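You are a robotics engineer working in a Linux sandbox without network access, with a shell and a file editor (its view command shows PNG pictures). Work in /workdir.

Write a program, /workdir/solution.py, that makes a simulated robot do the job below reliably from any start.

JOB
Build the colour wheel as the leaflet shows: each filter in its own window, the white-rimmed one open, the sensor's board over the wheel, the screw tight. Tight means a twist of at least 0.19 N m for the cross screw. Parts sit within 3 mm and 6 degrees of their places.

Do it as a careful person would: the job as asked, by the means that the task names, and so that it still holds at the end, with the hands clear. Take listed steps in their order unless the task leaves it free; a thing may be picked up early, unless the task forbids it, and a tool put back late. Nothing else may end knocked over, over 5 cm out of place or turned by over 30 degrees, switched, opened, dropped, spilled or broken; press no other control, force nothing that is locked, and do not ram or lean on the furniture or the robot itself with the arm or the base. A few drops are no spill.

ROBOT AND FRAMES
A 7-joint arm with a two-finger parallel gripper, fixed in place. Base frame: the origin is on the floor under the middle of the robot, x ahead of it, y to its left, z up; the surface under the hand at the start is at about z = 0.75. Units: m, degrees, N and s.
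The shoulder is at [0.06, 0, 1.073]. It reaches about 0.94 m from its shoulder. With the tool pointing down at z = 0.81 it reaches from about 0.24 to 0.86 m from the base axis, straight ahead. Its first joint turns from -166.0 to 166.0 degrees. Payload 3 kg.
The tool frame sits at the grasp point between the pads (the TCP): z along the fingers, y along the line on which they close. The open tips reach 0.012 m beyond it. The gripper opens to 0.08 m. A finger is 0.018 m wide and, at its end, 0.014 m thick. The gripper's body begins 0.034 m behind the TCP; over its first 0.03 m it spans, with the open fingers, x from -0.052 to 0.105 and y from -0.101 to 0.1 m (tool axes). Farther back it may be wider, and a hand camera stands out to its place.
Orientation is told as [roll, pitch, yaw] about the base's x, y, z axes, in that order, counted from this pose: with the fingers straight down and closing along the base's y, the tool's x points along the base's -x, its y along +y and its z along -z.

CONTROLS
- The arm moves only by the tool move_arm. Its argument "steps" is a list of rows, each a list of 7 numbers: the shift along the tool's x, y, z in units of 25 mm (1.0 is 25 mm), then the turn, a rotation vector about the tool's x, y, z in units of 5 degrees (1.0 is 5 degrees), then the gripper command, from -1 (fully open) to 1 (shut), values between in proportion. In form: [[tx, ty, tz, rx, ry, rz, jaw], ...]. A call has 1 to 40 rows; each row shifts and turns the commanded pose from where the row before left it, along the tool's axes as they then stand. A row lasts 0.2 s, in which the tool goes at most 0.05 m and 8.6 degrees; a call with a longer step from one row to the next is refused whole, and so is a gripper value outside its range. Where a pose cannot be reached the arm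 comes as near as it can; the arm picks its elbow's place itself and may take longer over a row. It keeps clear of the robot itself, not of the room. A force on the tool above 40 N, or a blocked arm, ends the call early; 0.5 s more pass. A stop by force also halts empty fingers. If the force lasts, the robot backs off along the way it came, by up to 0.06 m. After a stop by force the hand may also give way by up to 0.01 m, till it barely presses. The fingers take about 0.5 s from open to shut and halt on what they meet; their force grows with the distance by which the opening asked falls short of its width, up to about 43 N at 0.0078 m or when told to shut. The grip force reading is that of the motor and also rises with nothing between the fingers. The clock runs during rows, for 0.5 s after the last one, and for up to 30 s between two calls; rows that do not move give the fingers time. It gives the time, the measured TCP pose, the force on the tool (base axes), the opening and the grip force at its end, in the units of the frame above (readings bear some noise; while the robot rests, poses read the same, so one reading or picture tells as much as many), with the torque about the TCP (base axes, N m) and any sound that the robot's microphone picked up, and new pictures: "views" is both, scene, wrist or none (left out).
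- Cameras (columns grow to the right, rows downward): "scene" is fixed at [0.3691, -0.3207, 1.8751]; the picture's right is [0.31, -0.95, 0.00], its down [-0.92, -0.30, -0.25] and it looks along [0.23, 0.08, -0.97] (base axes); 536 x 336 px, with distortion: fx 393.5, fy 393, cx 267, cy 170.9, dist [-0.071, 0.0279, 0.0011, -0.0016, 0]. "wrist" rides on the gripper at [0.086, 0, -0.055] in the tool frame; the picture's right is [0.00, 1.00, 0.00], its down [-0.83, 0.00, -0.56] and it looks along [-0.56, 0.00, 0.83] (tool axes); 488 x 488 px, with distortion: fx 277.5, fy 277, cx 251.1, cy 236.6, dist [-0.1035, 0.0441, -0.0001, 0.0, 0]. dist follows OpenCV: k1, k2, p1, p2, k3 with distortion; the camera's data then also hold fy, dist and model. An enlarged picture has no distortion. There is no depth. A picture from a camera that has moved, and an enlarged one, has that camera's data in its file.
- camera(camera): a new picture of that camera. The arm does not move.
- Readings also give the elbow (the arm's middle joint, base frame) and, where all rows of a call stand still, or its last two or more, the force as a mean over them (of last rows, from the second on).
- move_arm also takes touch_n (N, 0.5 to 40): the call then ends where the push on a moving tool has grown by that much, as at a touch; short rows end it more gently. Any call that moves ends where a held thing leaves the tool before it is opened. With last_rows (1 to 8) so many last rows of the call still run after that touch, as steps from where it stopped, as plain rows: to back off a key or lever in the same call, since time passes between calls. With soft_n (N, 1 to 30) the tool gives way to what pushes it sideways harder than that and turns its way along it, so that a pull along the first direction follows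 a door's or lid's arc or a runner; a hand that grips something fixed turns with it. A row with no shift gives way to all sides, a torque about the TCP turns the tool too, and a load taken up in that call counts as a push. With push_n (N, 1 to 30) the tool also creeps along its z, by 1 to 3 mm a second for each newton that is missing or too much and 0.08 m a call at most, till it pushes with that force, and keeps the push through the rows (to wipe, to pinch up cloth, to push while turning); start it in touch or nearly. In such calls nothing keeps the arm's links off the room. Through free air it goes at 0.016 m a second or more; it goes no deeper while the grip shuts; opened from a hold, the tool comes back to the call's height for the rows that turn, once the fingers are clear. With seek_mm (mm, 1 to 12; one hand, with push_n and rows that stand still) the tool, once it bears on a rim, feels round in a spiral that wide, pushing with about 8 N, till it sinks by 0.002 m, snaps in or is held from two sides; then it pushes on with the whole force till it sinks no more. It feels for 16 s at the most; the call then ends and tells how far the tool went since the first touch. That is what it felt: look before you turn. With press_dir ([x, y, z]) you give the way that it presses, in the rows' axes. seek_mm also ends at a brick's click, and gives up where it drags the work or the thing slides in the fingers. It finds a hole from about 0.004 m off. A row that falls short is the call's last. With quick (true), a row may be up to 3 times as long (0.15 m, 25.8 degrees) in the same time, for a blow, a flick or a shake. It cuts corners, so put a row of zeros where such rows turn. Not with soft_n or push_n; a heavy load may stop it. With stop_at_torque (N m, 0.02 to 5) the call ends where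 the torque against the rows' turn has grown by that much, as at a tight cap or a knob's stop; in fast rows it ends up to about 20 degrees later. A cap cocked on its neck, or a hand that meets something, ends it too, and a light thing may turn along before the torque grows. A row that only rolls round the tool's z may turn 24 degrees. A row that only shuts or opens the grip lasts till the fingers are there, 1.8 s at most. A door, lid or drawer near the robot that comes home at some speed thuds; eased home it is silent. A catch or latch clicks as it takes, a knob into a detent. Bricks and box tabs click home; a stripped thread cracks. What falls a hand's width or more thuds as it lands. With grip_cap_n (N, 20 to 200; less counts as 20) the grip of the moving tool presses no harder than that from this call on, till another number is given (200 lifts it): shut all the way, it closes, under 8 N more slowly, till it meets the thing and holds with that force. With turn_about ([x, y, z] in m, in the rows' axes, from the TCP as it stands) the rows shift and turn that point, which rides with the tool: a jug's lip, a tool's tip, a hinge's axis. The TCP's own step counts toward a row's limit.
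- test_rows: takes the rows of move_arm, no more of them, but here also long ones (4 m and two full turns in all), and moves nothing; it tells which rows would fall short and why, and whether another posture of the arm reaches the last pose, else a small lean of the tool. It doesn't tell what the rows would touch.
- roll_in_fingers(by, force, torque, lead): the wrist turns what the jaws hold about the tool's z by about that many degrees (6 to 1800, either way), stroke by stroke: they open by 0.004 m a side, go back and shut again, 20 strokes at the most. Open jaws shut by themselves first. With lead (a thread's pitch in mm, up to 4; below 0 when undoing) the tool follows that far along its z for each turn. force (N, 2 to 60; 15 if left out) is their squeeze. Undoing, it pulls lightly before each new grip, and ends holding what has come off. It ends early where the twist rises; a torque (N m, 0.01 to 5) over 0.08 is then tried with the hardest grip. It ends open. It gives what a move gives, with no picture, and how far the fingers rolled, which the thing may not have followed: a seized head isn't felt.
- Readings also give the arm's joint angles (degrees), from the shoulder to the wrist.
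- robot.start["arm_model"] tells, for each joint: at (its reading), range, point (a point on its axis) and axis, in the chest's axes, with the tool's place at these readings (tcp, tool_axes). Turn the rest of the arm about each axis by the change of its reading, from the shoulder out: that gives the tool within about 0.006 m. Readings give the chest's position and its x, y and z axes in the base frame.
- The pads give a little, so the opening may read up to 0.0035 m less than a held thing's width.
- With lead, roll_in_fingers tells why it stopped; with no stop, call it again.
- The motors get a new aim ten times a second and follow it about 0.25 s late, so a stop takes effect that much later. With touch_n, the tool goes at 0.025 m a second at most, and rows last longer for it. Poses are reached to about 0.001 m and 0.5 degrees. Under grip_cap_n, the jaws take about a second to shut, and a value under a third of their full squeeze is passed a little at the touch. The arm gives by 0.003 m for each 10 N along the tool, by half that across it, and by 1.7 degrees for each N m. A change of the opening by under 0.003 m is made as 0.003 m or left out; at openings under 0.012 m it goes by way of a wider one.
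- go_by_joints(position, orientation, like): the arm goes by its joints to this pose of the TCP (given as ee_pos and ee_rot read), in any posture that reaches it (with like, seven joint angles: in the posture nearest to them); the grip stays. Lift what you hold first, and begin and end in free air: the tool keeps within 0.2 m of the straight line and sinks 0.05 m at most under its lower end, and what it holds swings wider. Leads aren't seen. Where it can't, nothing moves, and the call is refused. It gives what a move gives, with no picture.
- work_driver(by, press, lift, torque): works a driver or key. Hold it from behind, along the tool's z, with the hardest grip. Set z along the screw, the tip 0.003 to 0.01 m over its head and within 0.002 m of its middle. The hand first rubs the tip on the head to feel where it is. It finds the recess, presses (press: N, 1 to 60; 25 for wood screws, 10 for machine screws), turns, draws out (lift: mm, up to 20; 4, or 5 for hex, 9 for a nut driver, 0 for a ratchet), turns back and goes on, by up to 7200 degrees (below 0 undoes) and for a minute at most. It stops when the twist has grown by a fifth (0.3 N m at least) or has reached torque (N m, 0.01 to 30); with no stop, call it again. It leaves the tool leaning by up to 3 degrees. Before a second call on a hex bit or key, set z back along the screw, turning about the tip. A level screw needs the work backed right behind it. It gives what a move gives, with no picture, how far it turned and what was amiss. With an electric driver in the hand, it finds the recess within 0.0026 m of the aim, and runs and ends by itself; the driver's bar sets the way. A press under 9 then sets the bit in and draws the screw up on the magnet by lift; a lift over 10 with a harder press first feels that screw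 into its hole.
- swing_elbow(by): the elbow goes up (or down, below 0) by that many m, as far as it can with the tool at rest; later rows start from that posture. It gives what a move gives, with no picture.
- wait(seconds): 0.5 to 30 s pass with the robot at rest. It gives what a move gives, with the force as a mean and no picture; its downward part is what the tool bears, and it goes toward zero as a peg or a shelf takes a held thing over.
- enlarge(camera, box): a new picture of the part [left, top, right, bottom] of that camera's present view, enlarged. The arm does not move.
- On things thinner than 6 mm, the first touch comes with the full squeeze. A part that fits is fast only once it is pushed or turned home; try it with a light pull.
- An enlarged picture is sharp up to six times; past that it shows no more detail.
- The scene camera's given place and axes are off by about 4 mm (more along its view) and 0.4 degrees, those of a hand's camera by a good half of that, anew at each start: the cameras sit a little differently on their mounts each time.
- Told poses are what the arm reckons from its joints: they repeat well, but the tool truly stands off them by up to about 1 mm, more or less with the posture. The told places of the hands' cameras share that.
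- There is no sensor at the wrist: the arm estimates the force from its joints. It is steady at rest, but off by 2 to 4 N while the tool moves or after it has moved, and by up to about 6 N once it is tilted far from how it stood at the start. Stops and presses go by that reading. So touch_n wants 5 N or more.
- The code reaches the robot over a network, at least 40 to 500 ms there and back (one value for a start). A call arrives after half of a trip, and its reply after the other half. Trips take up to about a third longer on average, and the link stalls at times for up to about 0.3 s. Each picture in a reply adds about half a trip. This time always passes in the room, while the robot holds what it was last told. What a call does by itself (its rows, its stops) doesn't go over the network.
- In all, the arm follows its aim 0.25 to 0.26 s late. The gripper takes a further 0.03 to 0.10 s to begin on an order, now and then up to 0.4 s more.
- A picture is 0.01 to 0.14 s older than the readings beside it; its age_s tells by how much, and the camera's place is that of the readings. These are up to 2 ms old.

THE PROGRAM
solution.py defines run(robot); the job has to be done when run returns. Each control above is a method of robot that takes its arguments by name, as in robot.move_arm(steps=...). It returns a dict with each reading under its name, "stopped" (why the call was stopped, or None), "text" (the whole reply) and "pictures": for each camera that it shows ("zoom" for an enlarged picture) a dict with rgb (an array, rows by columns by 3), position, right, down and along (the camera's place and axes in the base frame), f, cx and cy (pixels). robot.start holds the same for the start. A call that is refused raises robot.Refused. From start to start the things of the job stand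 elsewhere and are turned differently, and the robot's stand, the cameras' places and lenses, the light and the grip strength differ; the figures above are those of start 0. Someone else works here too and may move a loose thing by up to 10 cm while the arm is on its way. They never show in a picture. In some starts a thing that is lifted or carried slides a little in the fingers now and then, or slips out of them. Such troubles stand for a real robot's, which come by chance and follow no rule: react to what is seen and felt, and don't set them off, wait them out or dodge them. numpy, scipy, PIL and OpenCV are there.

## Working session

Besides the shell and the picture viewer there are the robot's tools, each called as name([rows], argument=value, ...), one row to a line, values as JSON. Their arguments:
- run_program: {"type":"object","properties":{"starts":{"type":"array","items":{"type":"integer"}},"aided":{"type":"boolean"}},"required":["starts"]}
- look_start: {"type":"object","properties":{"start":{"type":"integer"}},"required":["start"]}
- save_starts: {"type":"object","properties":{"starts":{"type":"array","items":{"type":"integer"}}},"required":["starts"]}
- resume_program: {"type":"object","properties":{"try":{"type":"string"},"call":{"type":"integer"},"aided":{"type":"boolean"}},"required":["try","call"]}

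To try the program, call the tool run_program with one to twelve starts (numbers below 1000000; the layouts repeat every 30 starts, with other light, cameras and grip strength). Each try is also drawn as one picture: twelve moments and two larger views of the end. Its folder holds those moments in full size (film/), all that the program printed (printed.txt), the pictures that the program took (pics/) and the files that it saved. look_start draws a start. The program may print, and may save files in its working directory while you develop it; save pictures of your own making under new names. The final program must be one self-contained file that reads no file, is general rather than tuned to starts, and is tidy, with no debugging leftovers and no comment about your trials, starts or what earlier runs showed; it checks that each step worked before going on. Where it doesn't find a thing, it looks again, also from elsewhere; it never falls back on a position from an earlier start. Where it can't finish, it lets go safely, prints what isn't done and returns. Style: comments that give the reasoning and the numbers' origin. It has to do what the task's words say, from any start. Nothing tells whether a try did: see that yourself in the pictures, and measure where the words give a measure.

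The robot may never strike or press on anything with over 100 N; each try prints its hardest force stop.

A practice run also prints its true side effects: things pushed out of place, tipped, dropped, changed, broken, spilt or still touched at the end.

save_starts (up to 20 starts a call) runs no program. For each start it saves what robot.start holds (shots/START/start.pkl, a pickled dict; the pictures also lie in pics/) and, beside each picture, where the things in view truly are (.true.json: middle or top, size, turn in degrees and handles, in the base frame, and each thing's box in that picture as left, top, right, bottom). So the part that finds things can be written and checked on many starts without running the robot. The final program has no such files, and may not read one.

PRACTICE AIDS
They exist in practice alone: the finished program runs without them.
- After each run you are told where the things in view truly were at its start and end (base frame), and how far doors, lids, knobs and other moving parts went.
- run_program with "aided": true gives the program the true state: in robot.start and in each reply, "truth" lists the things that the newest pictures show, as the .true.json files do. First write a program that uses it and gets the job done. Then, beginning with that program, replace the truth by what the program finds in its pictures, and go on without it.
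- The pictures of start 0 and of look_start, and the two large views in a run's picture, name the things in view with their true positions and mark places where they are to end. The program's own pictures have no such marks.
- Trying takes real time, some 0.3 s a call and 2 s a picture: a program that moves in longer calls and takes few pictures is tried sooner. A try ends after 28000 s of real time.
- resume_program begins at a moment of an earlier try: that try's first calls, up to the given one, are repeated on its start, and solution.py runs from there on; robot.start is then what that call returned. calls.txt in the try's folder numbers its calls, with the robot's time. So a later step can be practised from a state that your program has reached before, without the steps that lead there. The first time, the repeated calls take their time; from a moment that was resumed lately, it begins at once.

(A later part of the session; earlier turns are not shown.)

```bash
cd /workdir && cat src/60_survey.py src/70_room.py
```

```text
# ----------------------------------------------------------------------------
# Finding things on the table.
# ----------------------------------------------------------------------------

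def table_bearings(picture, shoulder):
    """Between which directions from the shoulder the green table lies within reach."""
    angles, radii = np.meshgrid(np.arange(-140, 141, 2.0), np.arange(400, 881, 20.0))
    points = np.stack([shoulder[0] + radii * np.cos(np.radians(angles)),
                       shoulder[1] + radii * np.sin(np.radians(angles)), TABLE + 0 * radii], -1)
    view = View(picture, np.eye(4))     # the lens's slight distortion does not matter here
    green = is_table(*hsv(sample(cv2.blur(view.rgb, (3, 3)), view.project(points))))
    green &= view.shows(points.reshape(-1, 3)).reshape(green.shape)
    if green.sum() < 100:
        return -110.0, 110.0
    return tuple(np.percentile(angles[green], [6, 94]))


class Chart:
    """A grid over the arm's surroundings, onto which views are laid."""

    CELL = 4.0

    def __init__(self, views):
        self.views = views
        eyes = np.array([view.eye[:2] for view in views])
        low, high = eyes.min(0) - 500, eyes.max(0) + 500
        self.xy = np.stack(np.meshgrid(np.arange(low[0], high[0], self.CELL),
                                       np.arange(low[1], high[1], self.CELL)), -1)

    def share(self, test, height):
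        """For each cell at that height, the share of the views in which its colour passes."""
        points = np.dstack([self.xy, np.full(self.xy.shape[:2], TABLE + height)])
        votes = np.zeros((*self.xy.shape[:2], 2), np.float32)
        for view in self.views:
            marks = np.dstack([test(*hsv(view.rgb)) & view.open, view.open]).astype(np.float32)
            votes += sample(marks, view.project(points).clip(-9, 9999))
        return votes[..., 0] / np.maximum(votes[..., 1], 0.5)

    def patches(self, test, height, size, allowed=None, yaws=range(0, 180, 5), count=3):
        """The best places for a rectangle of a colour that has other colours round it."""
        share = self.share(test, height)
        rim = 16
        n = int((np.hypot(*size) / 2 + 1.5 * rim) / self.CELL)
        offsets = self.CELL * np.stack(np.meshgrid(*[np.arange(-n, n + 1)] * 2), -1)
        best, best_yaw = np.full(share.shape, -1.0), np.zeros(share.shape)
        for yaw in yaws:
            outside = (np.abs(offsets @ turn(z=yaw)[:2, :2]) - np.array(size) / 2).max(-1)
            inner, ring = outside < 0, (outside >= 0) & (outside < rim)
            score = cv2.filter2D(share, -1, inner / inner.sum() - ring / ring.sum())
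            best_yaw[score > best] = yaw
            best = np.maximum(best, score)
        if allowed is not None:
            best[~allowed(self.xy)] = -1
        found = []
        while len(found) < count and best.max() > 0.15:
            cell = np.unravel_index(best.argmax(), best.shape)
            found.append(upright(*self.xy[cell], TABLE, best_yaw[cell]))
            best[np.linalg.norm(self.xy - self.xy[cell], axis=-1) < max(size) / 2] = -1
        return found

    def table(self):
        """The outline of the table's top, as far as it was seen."""
        green = ndimage.binary_opening(self.share(is_table, 0) > 0.6, iterations=4)
        labels, _ = ndimage.label(green)
        sizes = np.bincount(labels[green], minlength=2)
        large = green & (sizes[labels] > 0.2 * sizes.max())
        return cv2.convexHull(self.xy[large].astype(np.float32))

    def stand(self):
        fits = [fit(self.views, STAND, pose @ turn(z=half) @ shift(-25), [20, 20, 3, 0, 0, 8],
                    reach=8, pivot=(25, 0, PLATE_TOP))
                for pose in self.patches(is_pale, PLATE_TOP, (210, 156)) for half in (0, 180)]
        pose, share = max(fits, key=lambda item: item[1], default=(None, 0))
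        return pose if share > 0.6 else None    # turned the wrong way, half the edges still fit

    def leaflet(self, stand):
        """Its foot is a pale strip somewhere behind the stand."""
        def behind(xy):
            return (np.abs((xy - stand[:2, 3]) @ stand[:2, :2] - [25, 280]) < [300, 170]).all(-1)

        fits = [fit(self.views, LEAFLET, foot @ shift(y=-22) @ LEAFLET_SLOPE, [15, 5, 8, 1, 2, 2], 8)
                for foot in self.patches(is_pale, 12, (420, 30), behind,
                                         yaw_of(stand) + np.arange(-30, 31, 2.0))]
        return max(fits, key=lambda item: item[1], default=(None, 0))[0]

    def solid(self, shape, test):
        """Where a tall thing of one colour stands: its silhouette covers that colour best."""
        gains = [(2.0 * test(*hsv(view.rgb)) - 1) * view.open for view in self.views]
        size = np.ptp(shape.hulls[0], axis=0)

        def cover(x, y, arc):       # the yaw is counted in mm along the thing's end
            pose = upright(x, y, TABLE, np.degrees(2 * arc / size[0]))
            return sum(gain[view.silhouette(shape, pose)].sum()
                       for view, gain in zip(self.views, gains)
                       if carry(inv(view.pose) @ pose, shape.hulls[0])[:, 2].min() > 100), pose

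        def climb(place, steps):
            best = cover(*place)
            for step in steps:
                moving = True
                while moving:
                    moving = False
                    for move in step * np.vstack([np.eye(3), -np.eye(3)]):
                        trial = cover(*(place + move))
                        if trial[0] > best[0]:
                            best, place, moving = trial, place + move, True
            return *best, place

        starts = [climb(np.r_[pose[:2, 3], np.radians(yaw) * size[0] / 2], [30, 12])
                  for pose in self.patches(test, size[2] / 2, size[:2], yaws=range(0, 180, 30),
                                           count=4) for yaw in (0, 60, 120)]
        if not starts:
            return None
        score, pose, _ = climb(max(starts, key=lambda item: item[0])[2], [6, 3, 1.5])
        return pose if score > 0 else None


def painted(view, part, pose):
    """Whether the part's colours are seen where they would be at that pose."""
    colours = [(view.colour(carry(pose, points)), test) for points, test in part.paint]
    passed = [test(*hsv(colour)) for colour, test in colours if colour is not None]
    return bool(passed) and all(passed)


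class Blob:
    """Something small that lies on the table: its place, its width and its pixels' colours."""

    def __init__(self, place, size, colours, range_):
        self.place, self.size, self.range = place, size, range_
        self.colours = hsv(colours)
        # No part is higher than 30 mm, and the wide ones no higher than 16.
        self.shape = Shape(99).cylinder(size / 2, 0, 30 if size < 65 else 16)

    def unlike(self, part):
        """About 0 if the blob has the part's size and colours, 1 and more if it hasn't."""
        share = [np.mean(test(*self.colours)) for _, test in part.paint]
        if part is SENSOR:      # from the side, its black body shows more than its board
            share.insert(0, min(np.mean(is_dark(*self.colours)) * 2, share[1] * 3))
        return 2 * abs(np.log(self.size / part.size)) + 3 * max(0.0, 0.5 - share[0])


def find_blobs(view, table, known):
    """What differs from the table in a view, leaving out the known things."""
    free = np.zeros(view.open.shape, np.uint8)
    pixels = np.stack(np.meshgrid(*map(np.arange, view.size)), -1)
    ground = view.on_plane(pixels, TABLE).reshape(-1, 3)
    top = Shape(1e3).prism(table[:, 0], 0, 2 * TABLE)
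    free = view.open & (top.distance(ground) < -4).reshape(free.shape)
    for shape, pose in known:
        if carry(inv(view.pose) @ pose, np.vstack(shape.hulls))[:, 2].max() > 50:
            free &= ~ndimage.binary_dilation(view.silhouette(shape, pose), iterations=3)
    green = free & is_table(*hsv(view.rgb))
    if green.sum() < 500:
        return []
    # In logarithms a shadow shifts all three channels alike and leaves the tint as it was.
    logs = np.log(cv2.GaussianBlur(view.rgb.astype(np.float32), (0, 0), 0.8) + 10)
    backdrop = np.median(logs[green], axis=0)
    for _ in range(2):
        change = logs - backdrop
        light = change.mean(2)
        odd = (np.linalg.norm(change - light[..., None], axis=2) > 0.13) | (light > 0.4)
        odd |= light < -0.75
        bare = (green & ~ndimage.binary_dilation(odd, iterations=2)).astype(np.float32)
        backdrop = backdrop + (cv2.blur(change * bare[..., None], (61, 61))
                               / (cv2.blur(bare, (61, 61))[..., None] + 0.02))
    odd = ndimage.binary_opening(odd & free, np.ones((2, 2)))
    labels, count = ndimage.label(ndimage.binary_fill_holes(
        ndimage.binary_closing(odd, iterations=2)))
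    blobs = []
    for label in range(1, count + 1):
        inside = labels == label
        place = view.on_plane(pixels[inside].mean(0), TABLE + 9)
        slant = unit(place - view.eye) @ view.pose[:3, 2]
        size = 2 * np.sqrt(inside.sum() * slant / np.pi) / view.scale(place)
        if 6 < size < 180 and (inside & odd).sum() > 8:
            blobs.append(Blob(place - 9 * UP, size, view.rgb[inside & odd],
                              length(place - view.eye)))
    return blobs


# ----------------------------------------------------------------------------
# Keeping clear: grips and ways for the hand among the things on the table.
# ----------------------------------------------------------------------------

ARM_RADIUS = 62.0       # of the forearm and the wrist
# Leaning the fingers outwards lengthens the reach, from 800 mm to 895 mm at 48 degrees.
LEANS = [0, 10, -10, 20, -20, 30, -30, 38, -38, -45]
BODY_CLOUD = boxes_cloud(BODY_BOXES, 10)


@functools.lru_cache(maxsize=None)
def finger_cloud(gap):
    return boxes_cloud(finger_boxes(gap), 5)


def grip(part, yaw, lean=0.0, short=0.0):
    """The tool's pose in the part's frame, with the pads beside its axis or `short` of it."""
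    cos, sin, _ = heading(lean)
    point = (UP * (part.tips + TIP * cos + (PAD - 2) * abs(sin))       # their corners are rounded
             - heading(yaw) * (PADS[2] * sin + short * np.sign(lean)))
    return tool_pose(point, yaw, lean)


class Room:
    """What is known to stand on the table."""

    def __init__(self, hand):
        self.hand = hand
        self.table = None
        self.stand = None
        self.fixtures = {}      # shape: pose
        self.fitted = {}        # part: pose
        self.blobs = []         # whatever lies about loose

    def known(self):
        return [*self.fixtures.items(), (STAND, self.stand), (FOOT, self.stand),
                *((part.shape, pose) for part, pose in self.fitted.items())]

    def seat(self, part):
        """Where the part belongs. The wheel has play on its shaft, and its windows with it."""
        if part in FILTERS.values():
            return self.fitted[WHEEL] @ inv(WHEEL.seat) @ part.seat
        return self.stand @ part.seat

    def notice(self, view, recognised=()):
        """Replace the loose things that a view should show by those that it does."""
        def in_sight(blob):
            ball = blob.place + ring(blob.size / 2 + 10, 0)
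            return view.shows(ball).all() and sample(
                view.open.astype(np.uint8), view.project(ball)[None]).all()

        fresh = [blob for blob in find_blobs(view, self.table, self.known() + list(recognised))
                 if length((blob.place - self.hand.shoulder)[:2]) < 930]
        self.blobs = [blob for blob in self.blobs if not in_sight(blob)] + fresh
        return fresh

    def forget(self, part, pose):
        """Drop the blobs that were this part, which is about to be gripped."""
        self.blobs = [blob for blob in self.blobs
                      if length((blob.place - pose[:3, 3])[:2]) > part.radius + 12]

    def distance(self, points, horizon=30.0):
        """The least distance of the points from the things, if it is under the horizon."""
        low, high = points.min(0) - horizon, points.max(0) + horizon
        least = horizon
        for shape, pose in self.known() + [(blob.shape, shift(*blob.place)) for blob in self.blobs]:
            corners = carry(pose, shape.bounds)
            if (corners.max(0) > low).all() and (corners.min(0) < high).all():
                least = min(least, shape.distance(carry(inv(pose), points)).min())
        return least

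    def clearance(self, tool, opening, load=None):
        """How much room the hand has at a pose. Its body and the arm are less well known
        than the fingers, so they are given 4 and 10 mm more. `load`: points of a held part.
        """
        fingers = finger_cloud(round(opening))
        body = carry(tool, BODY_CLOUD)
        wrist = self.hand.wrist(tool)
        arm = np.vstack([carry(tool, [[0, 0, -165], [0, 0, -210]]),
                         wrist + np.outer(range(0, 300, 40), unit(self.hand.shoulder - wrist))])
        return min(self.distance(carry(tool, fingers if load is None else np.r_[fingers, load])),
                   self.distance(body) - 4, body[:, 2].min() - TABLE - 4,
                   self.distance(arm, 100) - ARM_RADIUS - 10)

    def ease(self, tool, opening):
        """How good a pose is for work: roomy, and with the last joint well inside its range.

        Below zero it is of no use.
        """
        twist = abs(self.hand.twist(tool))
        if twist > TWIST_LIMIT or self.hand.spare_reach(tool) < 4:
            return -99.0
        return (min(self.clearance(tool, opening), 7.5) - 0.5) * (1.2 - twist / 200)

    def free_spots(self, near, radius):
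        """Spots on the table, in easy reach, with that much room round them; the nearest first."""
        spots = [np.r_[(self.hand.shoulder + out * heading(angle))[:2], TABLE]
                 for out in range(480, 741, 40) for angle in range(-140, 141, 4)]
        return sorted((spot for spot in spots
                       if cv2.pointPolygonTest(self.table, tuple(spot[:2]), True) > radius + 60
                       and self.distance(spot[None], radius) >= radius),
                      key=lambda spot: length(spot - near))

    def way(self, goal, load=None, margin=14.0):
        """Poses that lead straight up, across above all in between, and down to the goal."""
        hand = self.hand
        poses = hand.between(hand.aim, goal, 20)
        heights = []
        for pose in poses:
            rise = next((rise for rise in range(0, 400, 8) if margin <= self.clearance(
                shift(z=rise) @ pose, hand.gap, load)), 400)
            heights.append(pose[2, 3] + rise)
        # No dips on the way, and each height is gained a step before it is needed.
        heights = ndimage.maximum_filter1d(heights, 3, mode="nearest")
        heights = np.minimum(np.maximum.accumulate(heights),
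                             np.maximum.accumulate(heights[::-1])[::-1])
        raised = [shift(z=z - pose[2, 3]) @ pose for pose, z in zip(poses, heights)]
        return raised + [goal]
```

```bash
cd /workdir && cat src/80_job.py; echo ------; cat tmp/x_drv.py; echo -----; cat tmp/ed.py
```

```text
# ----------------------------------------------------------------------------
# Looking round.
# ----------------------------------------------------------------------------

LOOKOUT = TABLE + 325       # the hand passes over everything here; the leaflet is 280 high
LEVEL = [4, 4, 1, 0, 0, 6]      # slack of a fit for something that stands level


class Finder:
    """Moves the hand camera about to learn where things are."""

    def __init__(self, hand, room):
        self.hand, self.room = hand, room

    def look_out(self, angle, radius):
        """Bring the camera high above a spot, tilted so that it looks nearly straight down."""
        hand = self.hand
        point = hand.shoulder + np.clip(radius, 430, 715) * heading(angle)
        goal = tool_pose([*point[:2], LOOKOUT], angle, -15)
        if self.room.stand is None:
            way = hand.between(shift(z=max(0, LOOKOUT - hand.aim[2, 3])) @ hand.aim, goal, 45)
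        else:
            way = self.room.way(goal, margin=25)
        hand.move(way, rest=2)

    def look_over(self, point, aside=0.0):
        out = (point - self.hand.shoulder)[:2]
        self.look_out(bearing(out) + aside, length(out) + 40)

    def stations(self, aside=0.0):
        """Lookouts that cover the table in two sweeps; a view is some 60 degrees of arc wide."""
        hand = self.hand
        first, last = table_bearings(hand.robot.start["pictures"]["scene"], hand.shoulder)
        angles = np.linspace(first, last, int((last - first) / 32) + 2) + aside
        if bearing(hand.pose[:3, 3] - hand.shoulder) > angles.mean():
            angles = angles[::-1]
        return [(angle, 570) for angle in angles] + [(angle, 715) for angle in angles[::-1]]

    def survey(self):
        """Find the stand, what must not be touched, and whatever lies about."""
        room, views = self.room, []
        for aside in (0, 16, -8):
            for station in self.stations(aside):
                self.look_out(*station)
                views.append(self.hand.look())
            chart = Chart(views)
            if room.stand is None:
                room.stand = chart.stand()
            if room.stand is not None:
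                break
        else:
            raise Trouble("the stand with the motor's shaft is nowhere to be seen")
        room.table = chart.table()
        found = {LEAFLET: chart.leaflet(room.stand),
                 BLOCK: chart.solid(BLOCK_WITH_DRIVER, is_wood),
                 BIN: chart.solid(BIN, FILTER_TESTS["blue"]),
                 HOLDER: next(iter(chart.patches(is_wood, 10, (52, 40), count=1)), None)}
        room.fixtures = {shape: pose for shape, pose in found.items() if pose is not None}
        if BLOCK in room.fixtures:
            room.fixtures[DRIVER.shape] = room.fixtures[BLOCK] @ DRIVER.seat
        blobs = [blob for view in views for blob in room.notice(view)]
        room.blobs = []
        for blob in sorted(blobs, key=lambda blob: blob.range):
            if all(length(blob.place - other.place) > 10 or blob.size > 1.3 * other.size
                   for other in room.blobs):
                room.blobs.append(blob)

    def look(self, point=None, radius=None, at=()):
        """A picture in which all known things but those looked at hide what is behind them."""
        view = self.hand.look(point, radius)
        view.blockers += [thing for thing in self.room.known() if thing[0] not in at]
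        return view

    def close_up(self, part, pose, margin=10):
        return self.look(carry(pose, part.middle), part.extent + margin, at=[DRIVER.shape])

    def recognise(self, part, blob):
        """The part's pose if an enlarged picture shows that the blob is that part."""
        view = self.close_up(part, shift(*blob.place), 20)
        step = max(0.8, part.radius / 25)
        poses = [upright(*blob.place, yaw) for yaw in range(0, part.period or 1, 8)]
        guesses = search(view, part.shape, poses, grid(14 + part.radius / 5, step), step, 5)
        pose, share = best_fit([view], part.shape, guesses, LEVEL)
        if pose is None:
            return None
        if part is WHEEL:       # its nine windows differ by the white rim alone
            pose = max((pose @ turn(z=40 * k) for k in range(9)),
                       key=lambda turned: painted(view, part, turned))
        return pose if share > 0.55 and painted(view, part, pose) else None

    def spot(self, part, view):
        """Look for the part among what a view shows."""
        blobs = sorted(self.room.notice(view), key=lambda blob: blob.unlike(part))
        for blob in blobs[:4]:
            pose = self.recognise(part, blob) if blob.unlike(part) < 1.5 else None
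            if pose is not None:
                self.room.notice(view, [(part.shape, pose)])
                self.room.forget(part, pose)
                return pose
        return None

    def find(self, part, last_seen=None):
        """Look where the part or something like it was seen, then all over the table."""
        likely = sorted(self.room.blobs, key=lambda blob: blob.unlike(part))[:3]
        for place in [blob.place for blob in likely] if last_seen is None else [last_seen]:
            self.look_over(place)
            pose = self.spot(part, self.hand.look(place, 150 + part.radius))
            if pose is not None:
                return pose
        for aside in (0, 16):
            for station in self.stations(aside):
                self.look_out(*station)
                pose = self.spot(part, self.hand.look())
                if pose is not None:
                    return pose
        raise Trouble("it is nowhere to be seen")

    def find_fixture(self, shape, name):
        """Measure the tool block or the holder anew, and search the table if it has gone."""
        for aside in (0, -14, 14):
            pose = self.room.fixtures.get(shape)
            if pose is not None:
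                self.look_over(pose[:3, 3], aside)
                view = self.look(carry(pose, shape.bounds.mean(0)), length(shape.bounds[0]) + 40,
                                 at=[shape])
                guesses = search(view, shape, [pose @ turn(z=yaw) for yaw in range(-12, 13, 3)],
                                 grid(20, 2), 2)
                pose, share = best_fit([view], shape, guesses, LEVEL, reach=3)
                if share > 0.5:
                    self.room.fixtures[shape] = pose
                    return pose
            self.survey()
        raise Trouble(f"the {name} is nowhere to be seen")


# ----------------------------------------------------------------------------
# Picking up, carrying and setting down.
# ----------------------------------------------------------------------------

PLAY = 10.0                 # the jaws open this much wider than a part


class Job:
    def __init__(self, robot):
        self.robot = robot
        self.hand = Hand(robot)
        self.room = Room(self.hand)
        self.finder = Finder(self.hand, self.room)
        self.held = None        # the pose, in the tool's frame, of the part in the fingers

    def choose_grip(self, part, pose, leans, seat=None):
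        """The best grip with the least lean; given a seat, one that also serves there."""
        hand, room, opening = self.hand, self.room, part.width + PLAY

        @functools.lru_cache(maxsize=None)
        def ease_at_seat(yaw, lean):
            return max(room.ease(seat @ turned @ grip(part, yaw, lean), opening)
                       for turned in part.turns)

        options = []
        for lean, askew, short in itertools.product(leans, (0, -14, 14, -28, 28), (0, 4, 7)):
            if askew and (seat is not None or not part.faces) or short and abs(lean) < 30:
                continue
            cost = abs(lean) / 6 + abs(askew) / 3 + short
            if len(options) > 5 and 8.4 - cost < options[5][0]:
                continue
            for yaw in range(askew, 360 + askew, part.faces or 10):
                ease = room.ease(pose @ grip(part, yaw, lean, short), opening)
                if hand.spare_reach(shift(z=part.height / 2) @ pose @ grip(part, yaw, lean)) < 0:
                    continue
                if ease > 0 and seat is not None:
                    ease = min(ease, 8 * ease_at_seat(yaw % (part.period or 10), lean))
                if ease > 0:
                    options.append((ease - cost, grip(part, yaw, lean, short)))
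            options.sort(key=lambda option: -option[0])
        return next((tool for _, tool in options[:12] if hand.can_reach(pose @ tool)), None)

    def go(self, goal, part=None):
        """Take the hand, and the part in it, to a pose in free air."""
        load = None if part is None else carry(self.held, part.cloud)
        if not self.hand.move(self.room.way(goal, load), pace=45 if part is None else 25, rest=2):
            raise Trouble("the hand did not get where it was to go")

    def steer(self, goal, tolerance=0.3):
        """Bring the tool gently to a pose, as exactly as its sticking joints allow."""
        for _ in range(5):
            if not self.hand.move([goal], pace=5, rest=2, touch_n=12):
                raise Trouble("the hand met something in its way")
            if length((goal - self.hand.pose)[:3, 3] * [1, 1, 0.5]) < tolerance:
                break

    def reach_round(self, part, pose, hold):
        """Bring the open fingers round the part, looking again on the way. Gives its pose."""
        hand = self.hand
        above = shift(z=part.height - part.tips + 8)
        hand.opening = part.width + PLAY
        self.go(above @ pose @ hold)
        view = self.finder.close_up(part, pose)
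        guesses = search(view, part.shape, [pose], grid(6, 0.6), 0.6)
        slack = [4, 4, 0, 1, 1, 0] if part is DRIVER else LEVEL
        pose, share = best_fit([view], part.shape, guesses, slack, reach=1.5, pivot=part.middle)
        if share < 0.45 or part in FILTERS.values() and not painted(view, part, pose):
            raise Trouble("it is no longer where it was")
        self.steer(above @ pose @ hold, 2.0)
        self.steer(pose @ hold, 0.5)
        return pose

    def pick(self, part, pose, hold, lift=12):
        hand = self.hand
        pose = self.reach_round(part, pose, hold)
        hand.set_jaw(0)
        self.held = inv(hand.pose) @ pose
        hand.move([pose @ shift(z=lift) @ inv(pose) @ hand.aim], pace=8, rest=2)
        self.measure_held(part)

    def measure_held(self, part):
        """See how the part sits in the fingers; it may have slid since it was last seen."""
        hand = self.hand
        if hand.gap < part.width - 5:
            raise Trouble("it is not in the fingers")
        view = self.finder.close_up(part, hand.pose @ self.held, 12)
        tool = hand.tool_in(view)
        tilted = [tool @ about_pads(*angles) @ self.held
                  for angles in itertools.product((0, -4, 4), (0, -5, 5), (0,))]
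        guesses = search(view, part.shape, tilted, grid(5, 0.5, tool[:3, [0, 2]].T), 0.5)
        slack = [1, 1, 1, 3, 3, 3 if part.period else 0]
        views = [view] + [self.finder.look(guesses[0][:3, 3], 20, at=[DRIVER.shape])] * 1 if part is DRIVER else [view]
        pose, share = best_fit(views, part.shape, guesses + tilted[:1], slack, reach=1.0,
                               pivot=carry(inv(self.held), PADS))
        if share < 0.4:
            raise Trouble("it does not sit in the fingers as it was gripped")
        self.held = inv(tool) @ pose

    def lower(self, tool, force=8):
        """Go straight down to a pose's height or a touch. Tells how far above it that ended."""
        hand = self.hand
        hand.move([shift(z=tool[2, 3] - hand.aim[2, 3]) @ hand.aim], pace=2, rest=2, touch_n=force)
        return hand.pose[2, 3] - tool[2, 3]

    def let_go(self, part):
        hand = self.hand
        hand.set_jaw(max(hand.gap, part.width) + PLAY)
        self.held = None
        hand.move([shift(z=part.height - part.tips + 14) @ hand.aim], pace=12, rest=2)

    def best_turn(self, part, seat):
        """Of the turns in which the held part fits a seat, the one that suits the arm best."""
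        eases = [self.room.ease(seat @ turned @ inv(self.held), part.width + PLAY)
                 for turned in part.turns]
        for best in np.argsort(eases)[::-1][:8]:
            if self.hand.can_reach(seat @ part.turns[best] @ inv(self.held)):
                return part.turns[best]
        raise Trouble("the arm cannot bring it to its place as it is held")

    def park(self, part):
        """Set the held part down on a free spot from which it can be taken and fitted."""
        hand, room = self.hand, self.room
        now = hand.pose @ self.held
        for spot in room.free_spots(now[:3, 3], part.radius + 45)[:12]:
            swept = bearing(spot - hand.shoulder) - bearing(now[:3, 3] - hand.shoulder)
            for yaw in (0, -45, 45, -90, 90) if part.faces else (0,):
                pose = upright(*spot, yaw_of(now) + swept + yaw)
                tool = pose @ inv(self.held)
                if (room.ease(tool, part.width + PLAY) > 0 and hand.can_reach(tool)
                        and self.choose_grip(part, pose, [0], room.seat(part)) is not None):
                    self.go(shift(z=15) @ tool, part)
                    self.measure_held(part)
                    self.steer(shift(z=6) @ pose @ inv(self.held), 2.0)
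                    self.lower(shift(z=-3) @ pose @ inv(self.held))
                    self.let_go(part)
                    return spot
        raise Trouble("there is no free spot to set it down on")

    # Fitting ---------------------------------------------------------------

    def measure_base(self, part):
        """Measure what the part goes onto from where the hand is, which cancels its errors."""
        hand, room = self.hand, self.room
        on_wheel = part in FILTERS.values()
        shape, pose = (WHEEL.shape, room.fitted[WHEEL]) if on_wheel else (STAND, room.stand)
        mouth = carry(room.seat(part), UP * part.entry)
        views = [self.finder.look(at=[shape, FOOT]), self.finder.look(mouth, 30, at=[shape, FOOT])]
        for view in views:
            view.blockers.append((part.shape, hand.tool_in(view) @ self.held))
        guesses = search(views[0], shape, [pose], grid(5, 0.7), 0.7) + [pose]
        slack = [2, 2, 1, 1, 1, 3] if on_wheel else [2, 2, 1, 0.3, 0.3, 0.4]
        pose, share = best_fit(views, shape, guesses, slack, pivot=carry(inv(pose), mouth))
        if share < 0.4:
            raise Trouble("its seat is not where it was")
        if on_wheel:
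            room.fitted[WHEEL] = pose
        else:
            room.stand = pose

    def place(self, part):
        room = self.room
        turned = self.best_turn(part, room.seat(part))

        def tool_at(height):
            return room.seat(part) @ shift(z=height) @ turned @ inv(self.held)

        self.go(tool_at(part.clear + 12), part)
        self.measure_held(part)
        self.measure_base(part)
        self.steer(tool_at(part.clear + 6), 2.0)
        self.steer(tool_at(part.entry + 2.5))
        return self.lower(tool_at(-0.5))

    def inspect(self, part, guess):
        view = self.finder.close_up(part, guess)
        guesses = search(view, part.shape, [guess], grid(8, 0.5, UP[None]), 0.5) + [guess]
        pose, share = best_fit([view], part.shape, guesses, [1, 1, 1, 2, 2, 3 if part.period else 0],
                               reach=1.5, pivot=part.middle)
        return pose

    def install(self, part):
        room, last_seen = self.room, None
        for _ in range(3):
            pose = self.finder.find(part, last_seen)
            hold = self.choose_grip(part, pose, LEANS if part is SCREW else LEANS[:5],
                                    room.seat(part))
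            if hold is not None:
                break
            hold = self.choose_grip(part, pose, LEANS)
            if hold is None:
                raise Trouble("no grip")
            self.pick(part, pose, hold)
            last_seen = self.park(part)
        self.pick(part, pose, hold)
        self.place(part)
        guess = self.hand.pose @ self.held
        self.let_go(part)
        room.fitted[part] = self.inspect(part, guess)

    # The screw -------------------------------------------------------------

    def take_driver(self):
        room = self.room
        pose = self.finder.find_fixture(BLOCK, "tool block") @ DRIVER.seat
        del room.fixtures[DRIVER.shape]
        hold = self.choose_grip(DRIVER, pose, range(0, 70, 5))
        if hold is None:
            raise Trouble("the screwdriver is out of reach")
        room.fixtures[DRIVER.shape] = pose
        self.pick(DRIVER, pose, hold, DRIVER.clear + 12)
        del room.fixtures[DRIVER.shape]
        return hold

    def swivel(self, hold):
        """Stand the driver's tip in the holder's hole and swing the hand round its handle."""
        hand = self.hand
        socket = self.room.fixtures[HOLDER] @ shift(z=16)
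        yaw = bearing(socket[:3, 3] - hand.shoulder) + 90
        socket = upright(*socket[:3, 3], yaw - bearing(inv(self.held)[:3, 1]))
        self.go(shift(z=15) @ socket @ inv(self.held), DRIVER)
        self.measure_held(DRIVER)
        self.steer(shift(z=3) @ socket @ inv(self.held))
        self.lower(shift(z=-12) @ socket @ inv(self.held))
        hand.set_jaw(hand.gap - 1, rest=4)
        start = hand.aim
        angle = lean_of(hold) - lean_of(inv(self.held))
        pose = hand.pose @ self.held
        hand.move([start @ about_pads(y=a) for a in np.linspace(0, -angle, int(abs(angle) / 2) + 2)],
                  rest=2)
        hand.set_jaw(0)
        self.held = inv(hand.pose) @ pose
        hand.move([shift(z=20) @ hand.aim], pace=8, rest=2)
        self.measure_held(DRIVER)

    def drive(self, torque):
        hand = self.hand
        head = carry(self.room.fitted[SCREW], UP * SCREW.height)
        tool = hand.posed(head, 0, np.zeros(3))

        def tool_at(height):
            return shift(*(head + UP * height - carry(tool, self.held[:3, 3]))) @ tool

        self.go(tool_at(15), DRIVER)
        self.measure_held(DRIVER)
        self.steer(tool_at(5))
        self.finder.look(head, 15)
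        hand.read(self.robot.work_driver(by=3600, press=10, lift=4, torque=torque))
        hand.restart_aim()
        self.finder.look(head, 15)
        hand.move([shift(z=15) @ hand.aim], pace=8, rest=2)
        self.room.fitted[SCREW] = self.inspect(SCREW, self.room.fitted.pop(SCREW))

    def return_driver(self, hold):
        seat = self.room.fixtures[BLOCK] @ DRIVER.seat
        seat = seat @ turn(z=bearing(hold[:3, 1]) - bearing(inv(self.held)[:3, 1]))
        self.go(shift(z=DRIVER.clear + 12) @ seat @ inv(self.held), DRIVER)
        self.measure_held(DRIVER)
        self.steer(shift(z=DRIVER.entry + 3) @ seat @ inv(self.held))
        self.lower(seat @ inv(self.held), 12)
        self.let_go(DRIVER)
        self.room.fixtures[DRIVER.shape] = seat


def run(robot):
    pass
------
def run(robot):
    job=Job(robot); h=job.hand; h.calibrate(); job.finder.survey(); room=job.room
    job.install(SCREW)
    for by in (1080,1080):
        pose=room.fitted.pop(SCREW); pose=upright(*carry(pose,[0,0,15])-15*UP,bearing(pose[:3,3]-h.shoulder))
        pose=job.reach_round(SCREW,pose,grip(SCREW,45))
        h.read(robot.roll_in_fingers(by=by,lead=1.0)); h.restart_aim(); job.let_go(SCREW)
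        room.fitted[SCREW]=job.inspect(SCREW,pose)
    job.finder.find_fixture(HOLDER,'holder')
    hold=job.take_driver()
    job.finder.look(carry(h.pose@job.held,[0,0,5]),15)
    if lean_of(hold)>1: job.swivel(grip(DRIVER,0))
    for t in (0.3,): job.drive(t)
    if lean_of(hold)>1: job.swivel(hold)
    job.return_driver(hold)
-----
def sub(f,a,b):
    import glob
    f=glob.glob('/workdir/src/%s*'%f)[0] if '/' not in f else f
    s=open(f).read(); assert s.count(a)==1,(f,a,s.count(a)); open(f,'w').write(s.replace(a,b))
```

```bash
cd /workdir && cat tmp/x_log.py; echo ----; cat tmp/fv.py; echo ----; cat tmp/dev.py; ls runs runs/017_start0
```

```text
# ---- development logging ----
import time as _time, pickle as _pickle, sys as _sys, traceback as _tb
_LOG=open('log.txt','w',buffering=1); _ST={'t':0,'pic':0,'call':0}
def _f(v):
    if isinstance(v,np.ndarray):
        if v.shape==(4,4): return '['+' '.join('%.2f'%x for x in as_six(v))+']'
        return '('+' '.join('%.1f'%x for x in v.ravel()[:6])+')'
    if isinstance(v,Part): return v.name
    if isinstance(v,Blob): return 'blob(%.0f %.0f d%.0f)'%(*v.place[:2],v.size)
    if isinstance(v,(float,np.floating)): return '%.2f'%v
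    if isinstance(v,(tuple,list)): return ','.join(_f(x) for x in v[:4])
    if isinstance(v,(View,Job,Hand,Room,Shape)): return ''
    return str(v)
def L(*a): _LOG.write('%6.1f c%d '%(_ST['t'],_ST['call'])+' '.join(_f(x) for x in a)+'\n')
_print=print
def print(*a): L('PRINT',*a); _print(*a)
def _wrap(cls,name,extra=None):
    if not hasattr(cls,name): return
    f=getattr(cls,name)
    def g(self,*a,**k):
        r=f(self,*a,**k); L(name,*a,'->',r,*(extra(self,a,r) if extra else [])); return r
    setattr(cls,name,g)
_FITS=[]
def _name(shape):
    for k,v in list(globals().items()):
        if v is shape: return k
        if isinstance(v,Part) and v.shape is shape: return k+'.shape'
    return 'open_pads()'
def _wrapfit(name):
    f=globals()[name]
    def g(views,shape,*a,**k):
        r=f(views,shape,*a,**k); who=_sys._getframe(1).f_code.co_name
        if not who.startswith('<') and r[0] is not None:
            L('  fit#%d'%len(_FITS),who,_name(shape),r[1],r[0]); _FITS.append((views[0].picture,views[0].pose,_name(shape),r[0],r[1],who,[(_name(s),p) for s,p in views[0].blockers[1:]],views[0].state))
        return r
    globals()[name]=g
_wrapfit('fit'); _wrapfit('best_fit')
_vi=View.__init__
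def _vinit(self,picture,c):
    _vi(self,picture,c); self.picture=picture; self.state=dict(_ST)
View.__init__=_vinit
_CL=[c for c in list(globals().values()) if isinstance(c,type) and c.__name__ in ('Job','Finder','Handler','Assembly','Screwing','Fitter')]
_w1=_wrap
def _wrap(cls,name,extra=None):
    for c in (_CL if cls is Job else [cls]):
        if name in c.__dict__: _w1(c,name,extra)
for _n in ('recognise','find','find_fixture','place','park','lower','tighten','seated','turn_over','swivel','drive'): _wrap(Job,_n)
_wrap(Job,'choose_grip',lambda s,a,r:['lean',lean_of(r),'twist',s.hand.twist(a[1]@r),'spare',s.hand.spare_reach(a[1]@r)] if r is not None else [])
_wrap(Job,'measure_held',lambda s,a,r:[FINGERS_DOWN@s.held,'gap',s.hand.gap])
_wrap(Job,'steer',lambda s,a,r:['miss',inv(a[0])@s.hand.pose])
_wrap(Job,'inspect',lambda s,a,r:['off',inv(s.room.seat(a[0]))@r] if isinstance(r,np.ndarray) else [])
_wrap(Job,'survey',lambda s,a,r:[s.room.stand]+list(s.room.fixtures.values())+s.room.blobs)
_wrap(Hand,'calibrate',lambda s,a,r:[s.correction])
def _names():
    d={}
    for k,v in list(globals().items()):
        if isinstance(v,(Shape,Part)): d[k]=v
        if isinstance(v,Part): d[k+'.shape']=v.shape
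        if isinstance(v,type) and v.__module__==Job.__module__: d[k]=v
    d.update({'F'+k:v for k,v in FILTERS.items()}); return d
def save_state(job):
    ids={id(v):k for k,v in _names().items()}
    class P(_pickle.Pickler):
        def persistent_id(s,o): return 'robot' if isinstance(o,_Robot) else ids.get(id(o))
    with open('state_%d.pkl'%_ST['call'],'wb') as f: P(f).dump((job,job.hand.robot.start))
def load_state(robot,f):
    d=_names(); d['robot']=robot
    class U(_pickle.Unpickler):
        def persistent_load(s,k): return d[k]
    job,robot.start=U(open('/workdir/runs/'+f,'rb')).load(); _ST['call']=int(f.split('_')[-1][:-4]); return job
def _mark(name):
    for c in _CL:
        if name in c.__dict__:
            def g(self,*a,_f=getattr(c,name),**k):
                L('>>>',name,*a); save_state(self); return _f(self,*a,**k)
            setattr(c,name,g)
for _n in ('install','take_driver','swivel','drive','tighten','return_driver'): _mark(_n)
class _Robot:
    def __init__(s,r): s._r=r
    def __getattr__(s,n):
        f=getattr(s._r,n)
        if n in('start','Refused'): return f
        def g(**k):
            o=f(**k); _ST['call']+=1; _ST['t']=o.get('time',_ST['t'])
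            if 'finger_gap' in o: _ST['gap']=1000*o['finger_gap']
            if n=='test_rows': L('    test',repr(o.get('would fall short'))[:100],o['text'][:200].replace('\n',' | '))
            elif 'ee_pos' in o:
                std=('time','ee_pos','ee_rot','contact_force','ft_torque','finger_gap','gripper_force','joint','elbow','chest','mean force','mean torque')
                rest=' | '.join(l for l in o['text'].split('\n') if not l.startswith(std))
                L('    '+n[:4],len(k.get('steps',[])),{a:b for a,b in k.items() if a!='steps'} or '',1000*np.array(o['ee_pos']),np.array(o['ee_rot']),'F',np.array(o['contact_force']),'gap %.1f'%(1000*o['finger_gap']),rest)
            return o
        return g
_run=run
def run(robot):
    try: _run(_Robot(robot))
    except Exception: L(_tb.format_exc()); _print('CRASH',_tb.format_exc()[-150:])
    finally:
        for i,x in enumerate(_FITS):
            p=dict(x[0]); p['rgb']=cv2.imencode('.png',np.asarray(p['rgb'],np.uint8))[1]; _FITS[i]=(p,*x[1:])
        _pickle.dump(_FITS,open('fits.pkl','wb')); L('END cpu',_time.process_time())
----
from dev import *
def load(run):
    run=run if '/' in run else glob.glob('/workdir/runs/'+run.replace('_','_start'))[0]
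    return pickle.load(open(run+'/fits.pkl','rb'))
def getfit(F,i):
    p,vp,name,pose,share,who,bl,st=F[i]
    p=dict(p); p['rgb']=cv2.imdecode(p['rgb'],1); v=View(p,np.eye(4)); v.pose=vp
    v.tool=v.told@inv(TOLD_MOUNT)
    if who!='calibrate': v.blockers=[(boxes_shape(finger_boxes(st.get('gap',80))+[((-21,21),(-102,102),(-70,-34))]),v.tool)]+[(eval(n),q) for n,q in bl]
    return v,eval(name),pose,share,who
if __name__=='__main__':
    ims=[];k=float(os.environ.get('K',0.8))
    for a in sys.argv[1:]:
        if '_' in a: F=load(a); continue
        raw=a.endswith('r'); a=a.rstrip('r')
        v,sh,pose,share,who=getfit(F,int(a)); im=draw(v,[] if raw else [(sh,pose)],k,.8)
        cv2.putText(im,f'{a} {who} {share:.2f}',(3,14),0,.5,(255,255,0),1); ims.append(im)
    sheet(ims,min(len(ims),int(os.environ.get('N',4))))
----
import glob,pickle,json,sys,os
_src=''.join(open(f).read() for f in sorted(glob.glob('/workdir/src/[0-9]*.py')))
open('/workdir/tmp/_all.py','w').write(_src)
exec(compile(_src,'/workdir/tmp/_all.py','exec'))
np.set_printoptions(precision=2,suppress=True,linewidth=170)
def loadpic(f):
    c=json.load(open(f.replace('.png','.json'))); c['rgb']=cv2.imread(f)[:,:,::-1].copy(); return c
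def draw(view,items,k=1.0,gam=0.7,crop=None):
    im=(255*(view.rgb[:,:,::-1]/255.)**gam).astype(np.uint8)
    im=cv2.resize(im,None,fx=k,fy=k,interpolation=cv2.INTER_CUBIC if k>1 else cv2.INTER_AREA)
    for i,(sh,pose) in enumerate(items):
        for u in view.outline(sh,pose)[1]:
            u=(u+.5)*k-.5
            cv2.circle(im,(int(u[0]*16),int(u[1]*16)),10,[(0,0,255),(255,0,255),(0,255,255)][i%3],-1,cv2.LINE_AA,4)
    return im
def sheet(ims,n,out='/workdir/tmp/a.png'):
    h=max(i.shape[0] for i in ims); w=max(i.shape[1] for i in ims)
    ims=[cv2.copyMakeBorder(i,0,h-i.shape[0],0,w-i.shape[1],cv2.BORDER_CONSTANT) for i in ims]
    while len(ims)%n: ims.append(ims[0]*0)
    cv2.imwrite(out,np.vstack([np.hstack(ims[i:i+n]) for i in range(0,len(ims),n)]))
def shapefit(make,par,groups,poses,slack,reaches=(1,.7,.5,.3,.2,.2,.2),fixed=(),psig=1.0):
    """groups: list of view lists, each with own pose. Fit dims jointly."""
    keys=[k for k in par if k not in fixed]; poses=[p.copy() for p in poses]; p0=[p.copy() for p in poses]
    for mm in reaches:
        sh=make(**par); alts=[]
        for k in keys:
            for e in (1e-4,-1e-4):
                s2=make(**{**par,k:par[k]+e})
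                if len(s2.edges(np.array([100,0,100.]))[0])==len(sh.edges(np.array([100,0,100.]))[0]): break
            alts.append((s2,e))
        J=[];G=[];W=[];S=[]
        for gi,vs in enumerate(groups):
            for v in vs:
                pose=poses[gi]; eye=carry(inv(pose),v.eye); P,T=sh.edges(eye)
                keep=~sh.hides(P,eye)&v.shows(carry(pose,P))
                u=v.project(carry(pose,P)); al=v.project(carry(pose,P+.05*T))-u
                keep&=np.linalg.norm(al,axis=1)>0.0125*v.scale(pose[:3,3])
                if keep.sum()<5: continue
                u=u[keep]; al=unit(al[keep]); n=np.c_[-al[:,1],al[:,0]]
                span=max(2,mm*v.scale(pose[:3,3])); g,w=find_edges(v,u,n,span)
                j=np.zeros((len(u),len(keys)+6*len(groups)))
                for i,(s2,e) in enumerate(alts):
                    P2=s2.edges(eye)[0]
                    if len(P2)==len(P): j[:,i]=((v.project(carry(pose,P2[keep]))-u)*n).sum(1)/e
                for i in range(6): j[:,len(keys)+6*gi+i]=((v.project(carry(pose@nudge(np.eye(6)[i]*1e-3),P[keep]))-u)*n).sum(1)/1e-3
                J.append(j);G.append(g);W.append(w);S.append(np.full(len(g),span))
        J,G,W,S=map(np.concatenate,(J,G,W,S)); x=np.zeros(J.shape[1])
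        pr=np.r_[np.full(len(keys),psig),np.tile(slack,len(groups))]**-2.
        cur=np.r_[np.zeros(len(keys)),np.concatenate([as_six(inv(a)@b) for a,b in zip(p0,poses)])]
        for _ in range(4):
            w=W/(1+((G-J@x)/(.3*S))**2)/(.25*S)**2
            H=J.T@(J*w[:,None])+np.diag(pr); x=np.linalg.solve(H,J.T@(w*G)-pr*cur)
        for i,k in enumerate(keys): par[k]+=x[i]
        for gi in range(len(groups)): poses[gi]=poses[gi]@nudge(x[len(keys)+6*gi:][:6])
    r=G-J@x; print('rms',np.sqrt(np.average(r**2,weights=W)).round(2),'share',np.mean((W>.3)&(abs(r)<1)).round(2),' '.join(f'{k}={par[k]:.2f}' for k in par))
    return par,poses
runs:
002_start1
004_start0
005_start0
006_start0
007_start4
008_start0
009_start0
009_start1
009_start7
010_start1
010_start7
011_start0
011_start1
012_start0
013_start1
014_start0
014_start3
015_start0
015_start3
016_start3
017_start0

runs/017_start0:
calls.txt
film
film.png
fits.pkl
log.txt
pics
printed.txt
solution.py
state_103.pkl
state_116.pkl
state_21.pkl
state_63.pkl
state_75.pkl
state_90.pkl
```

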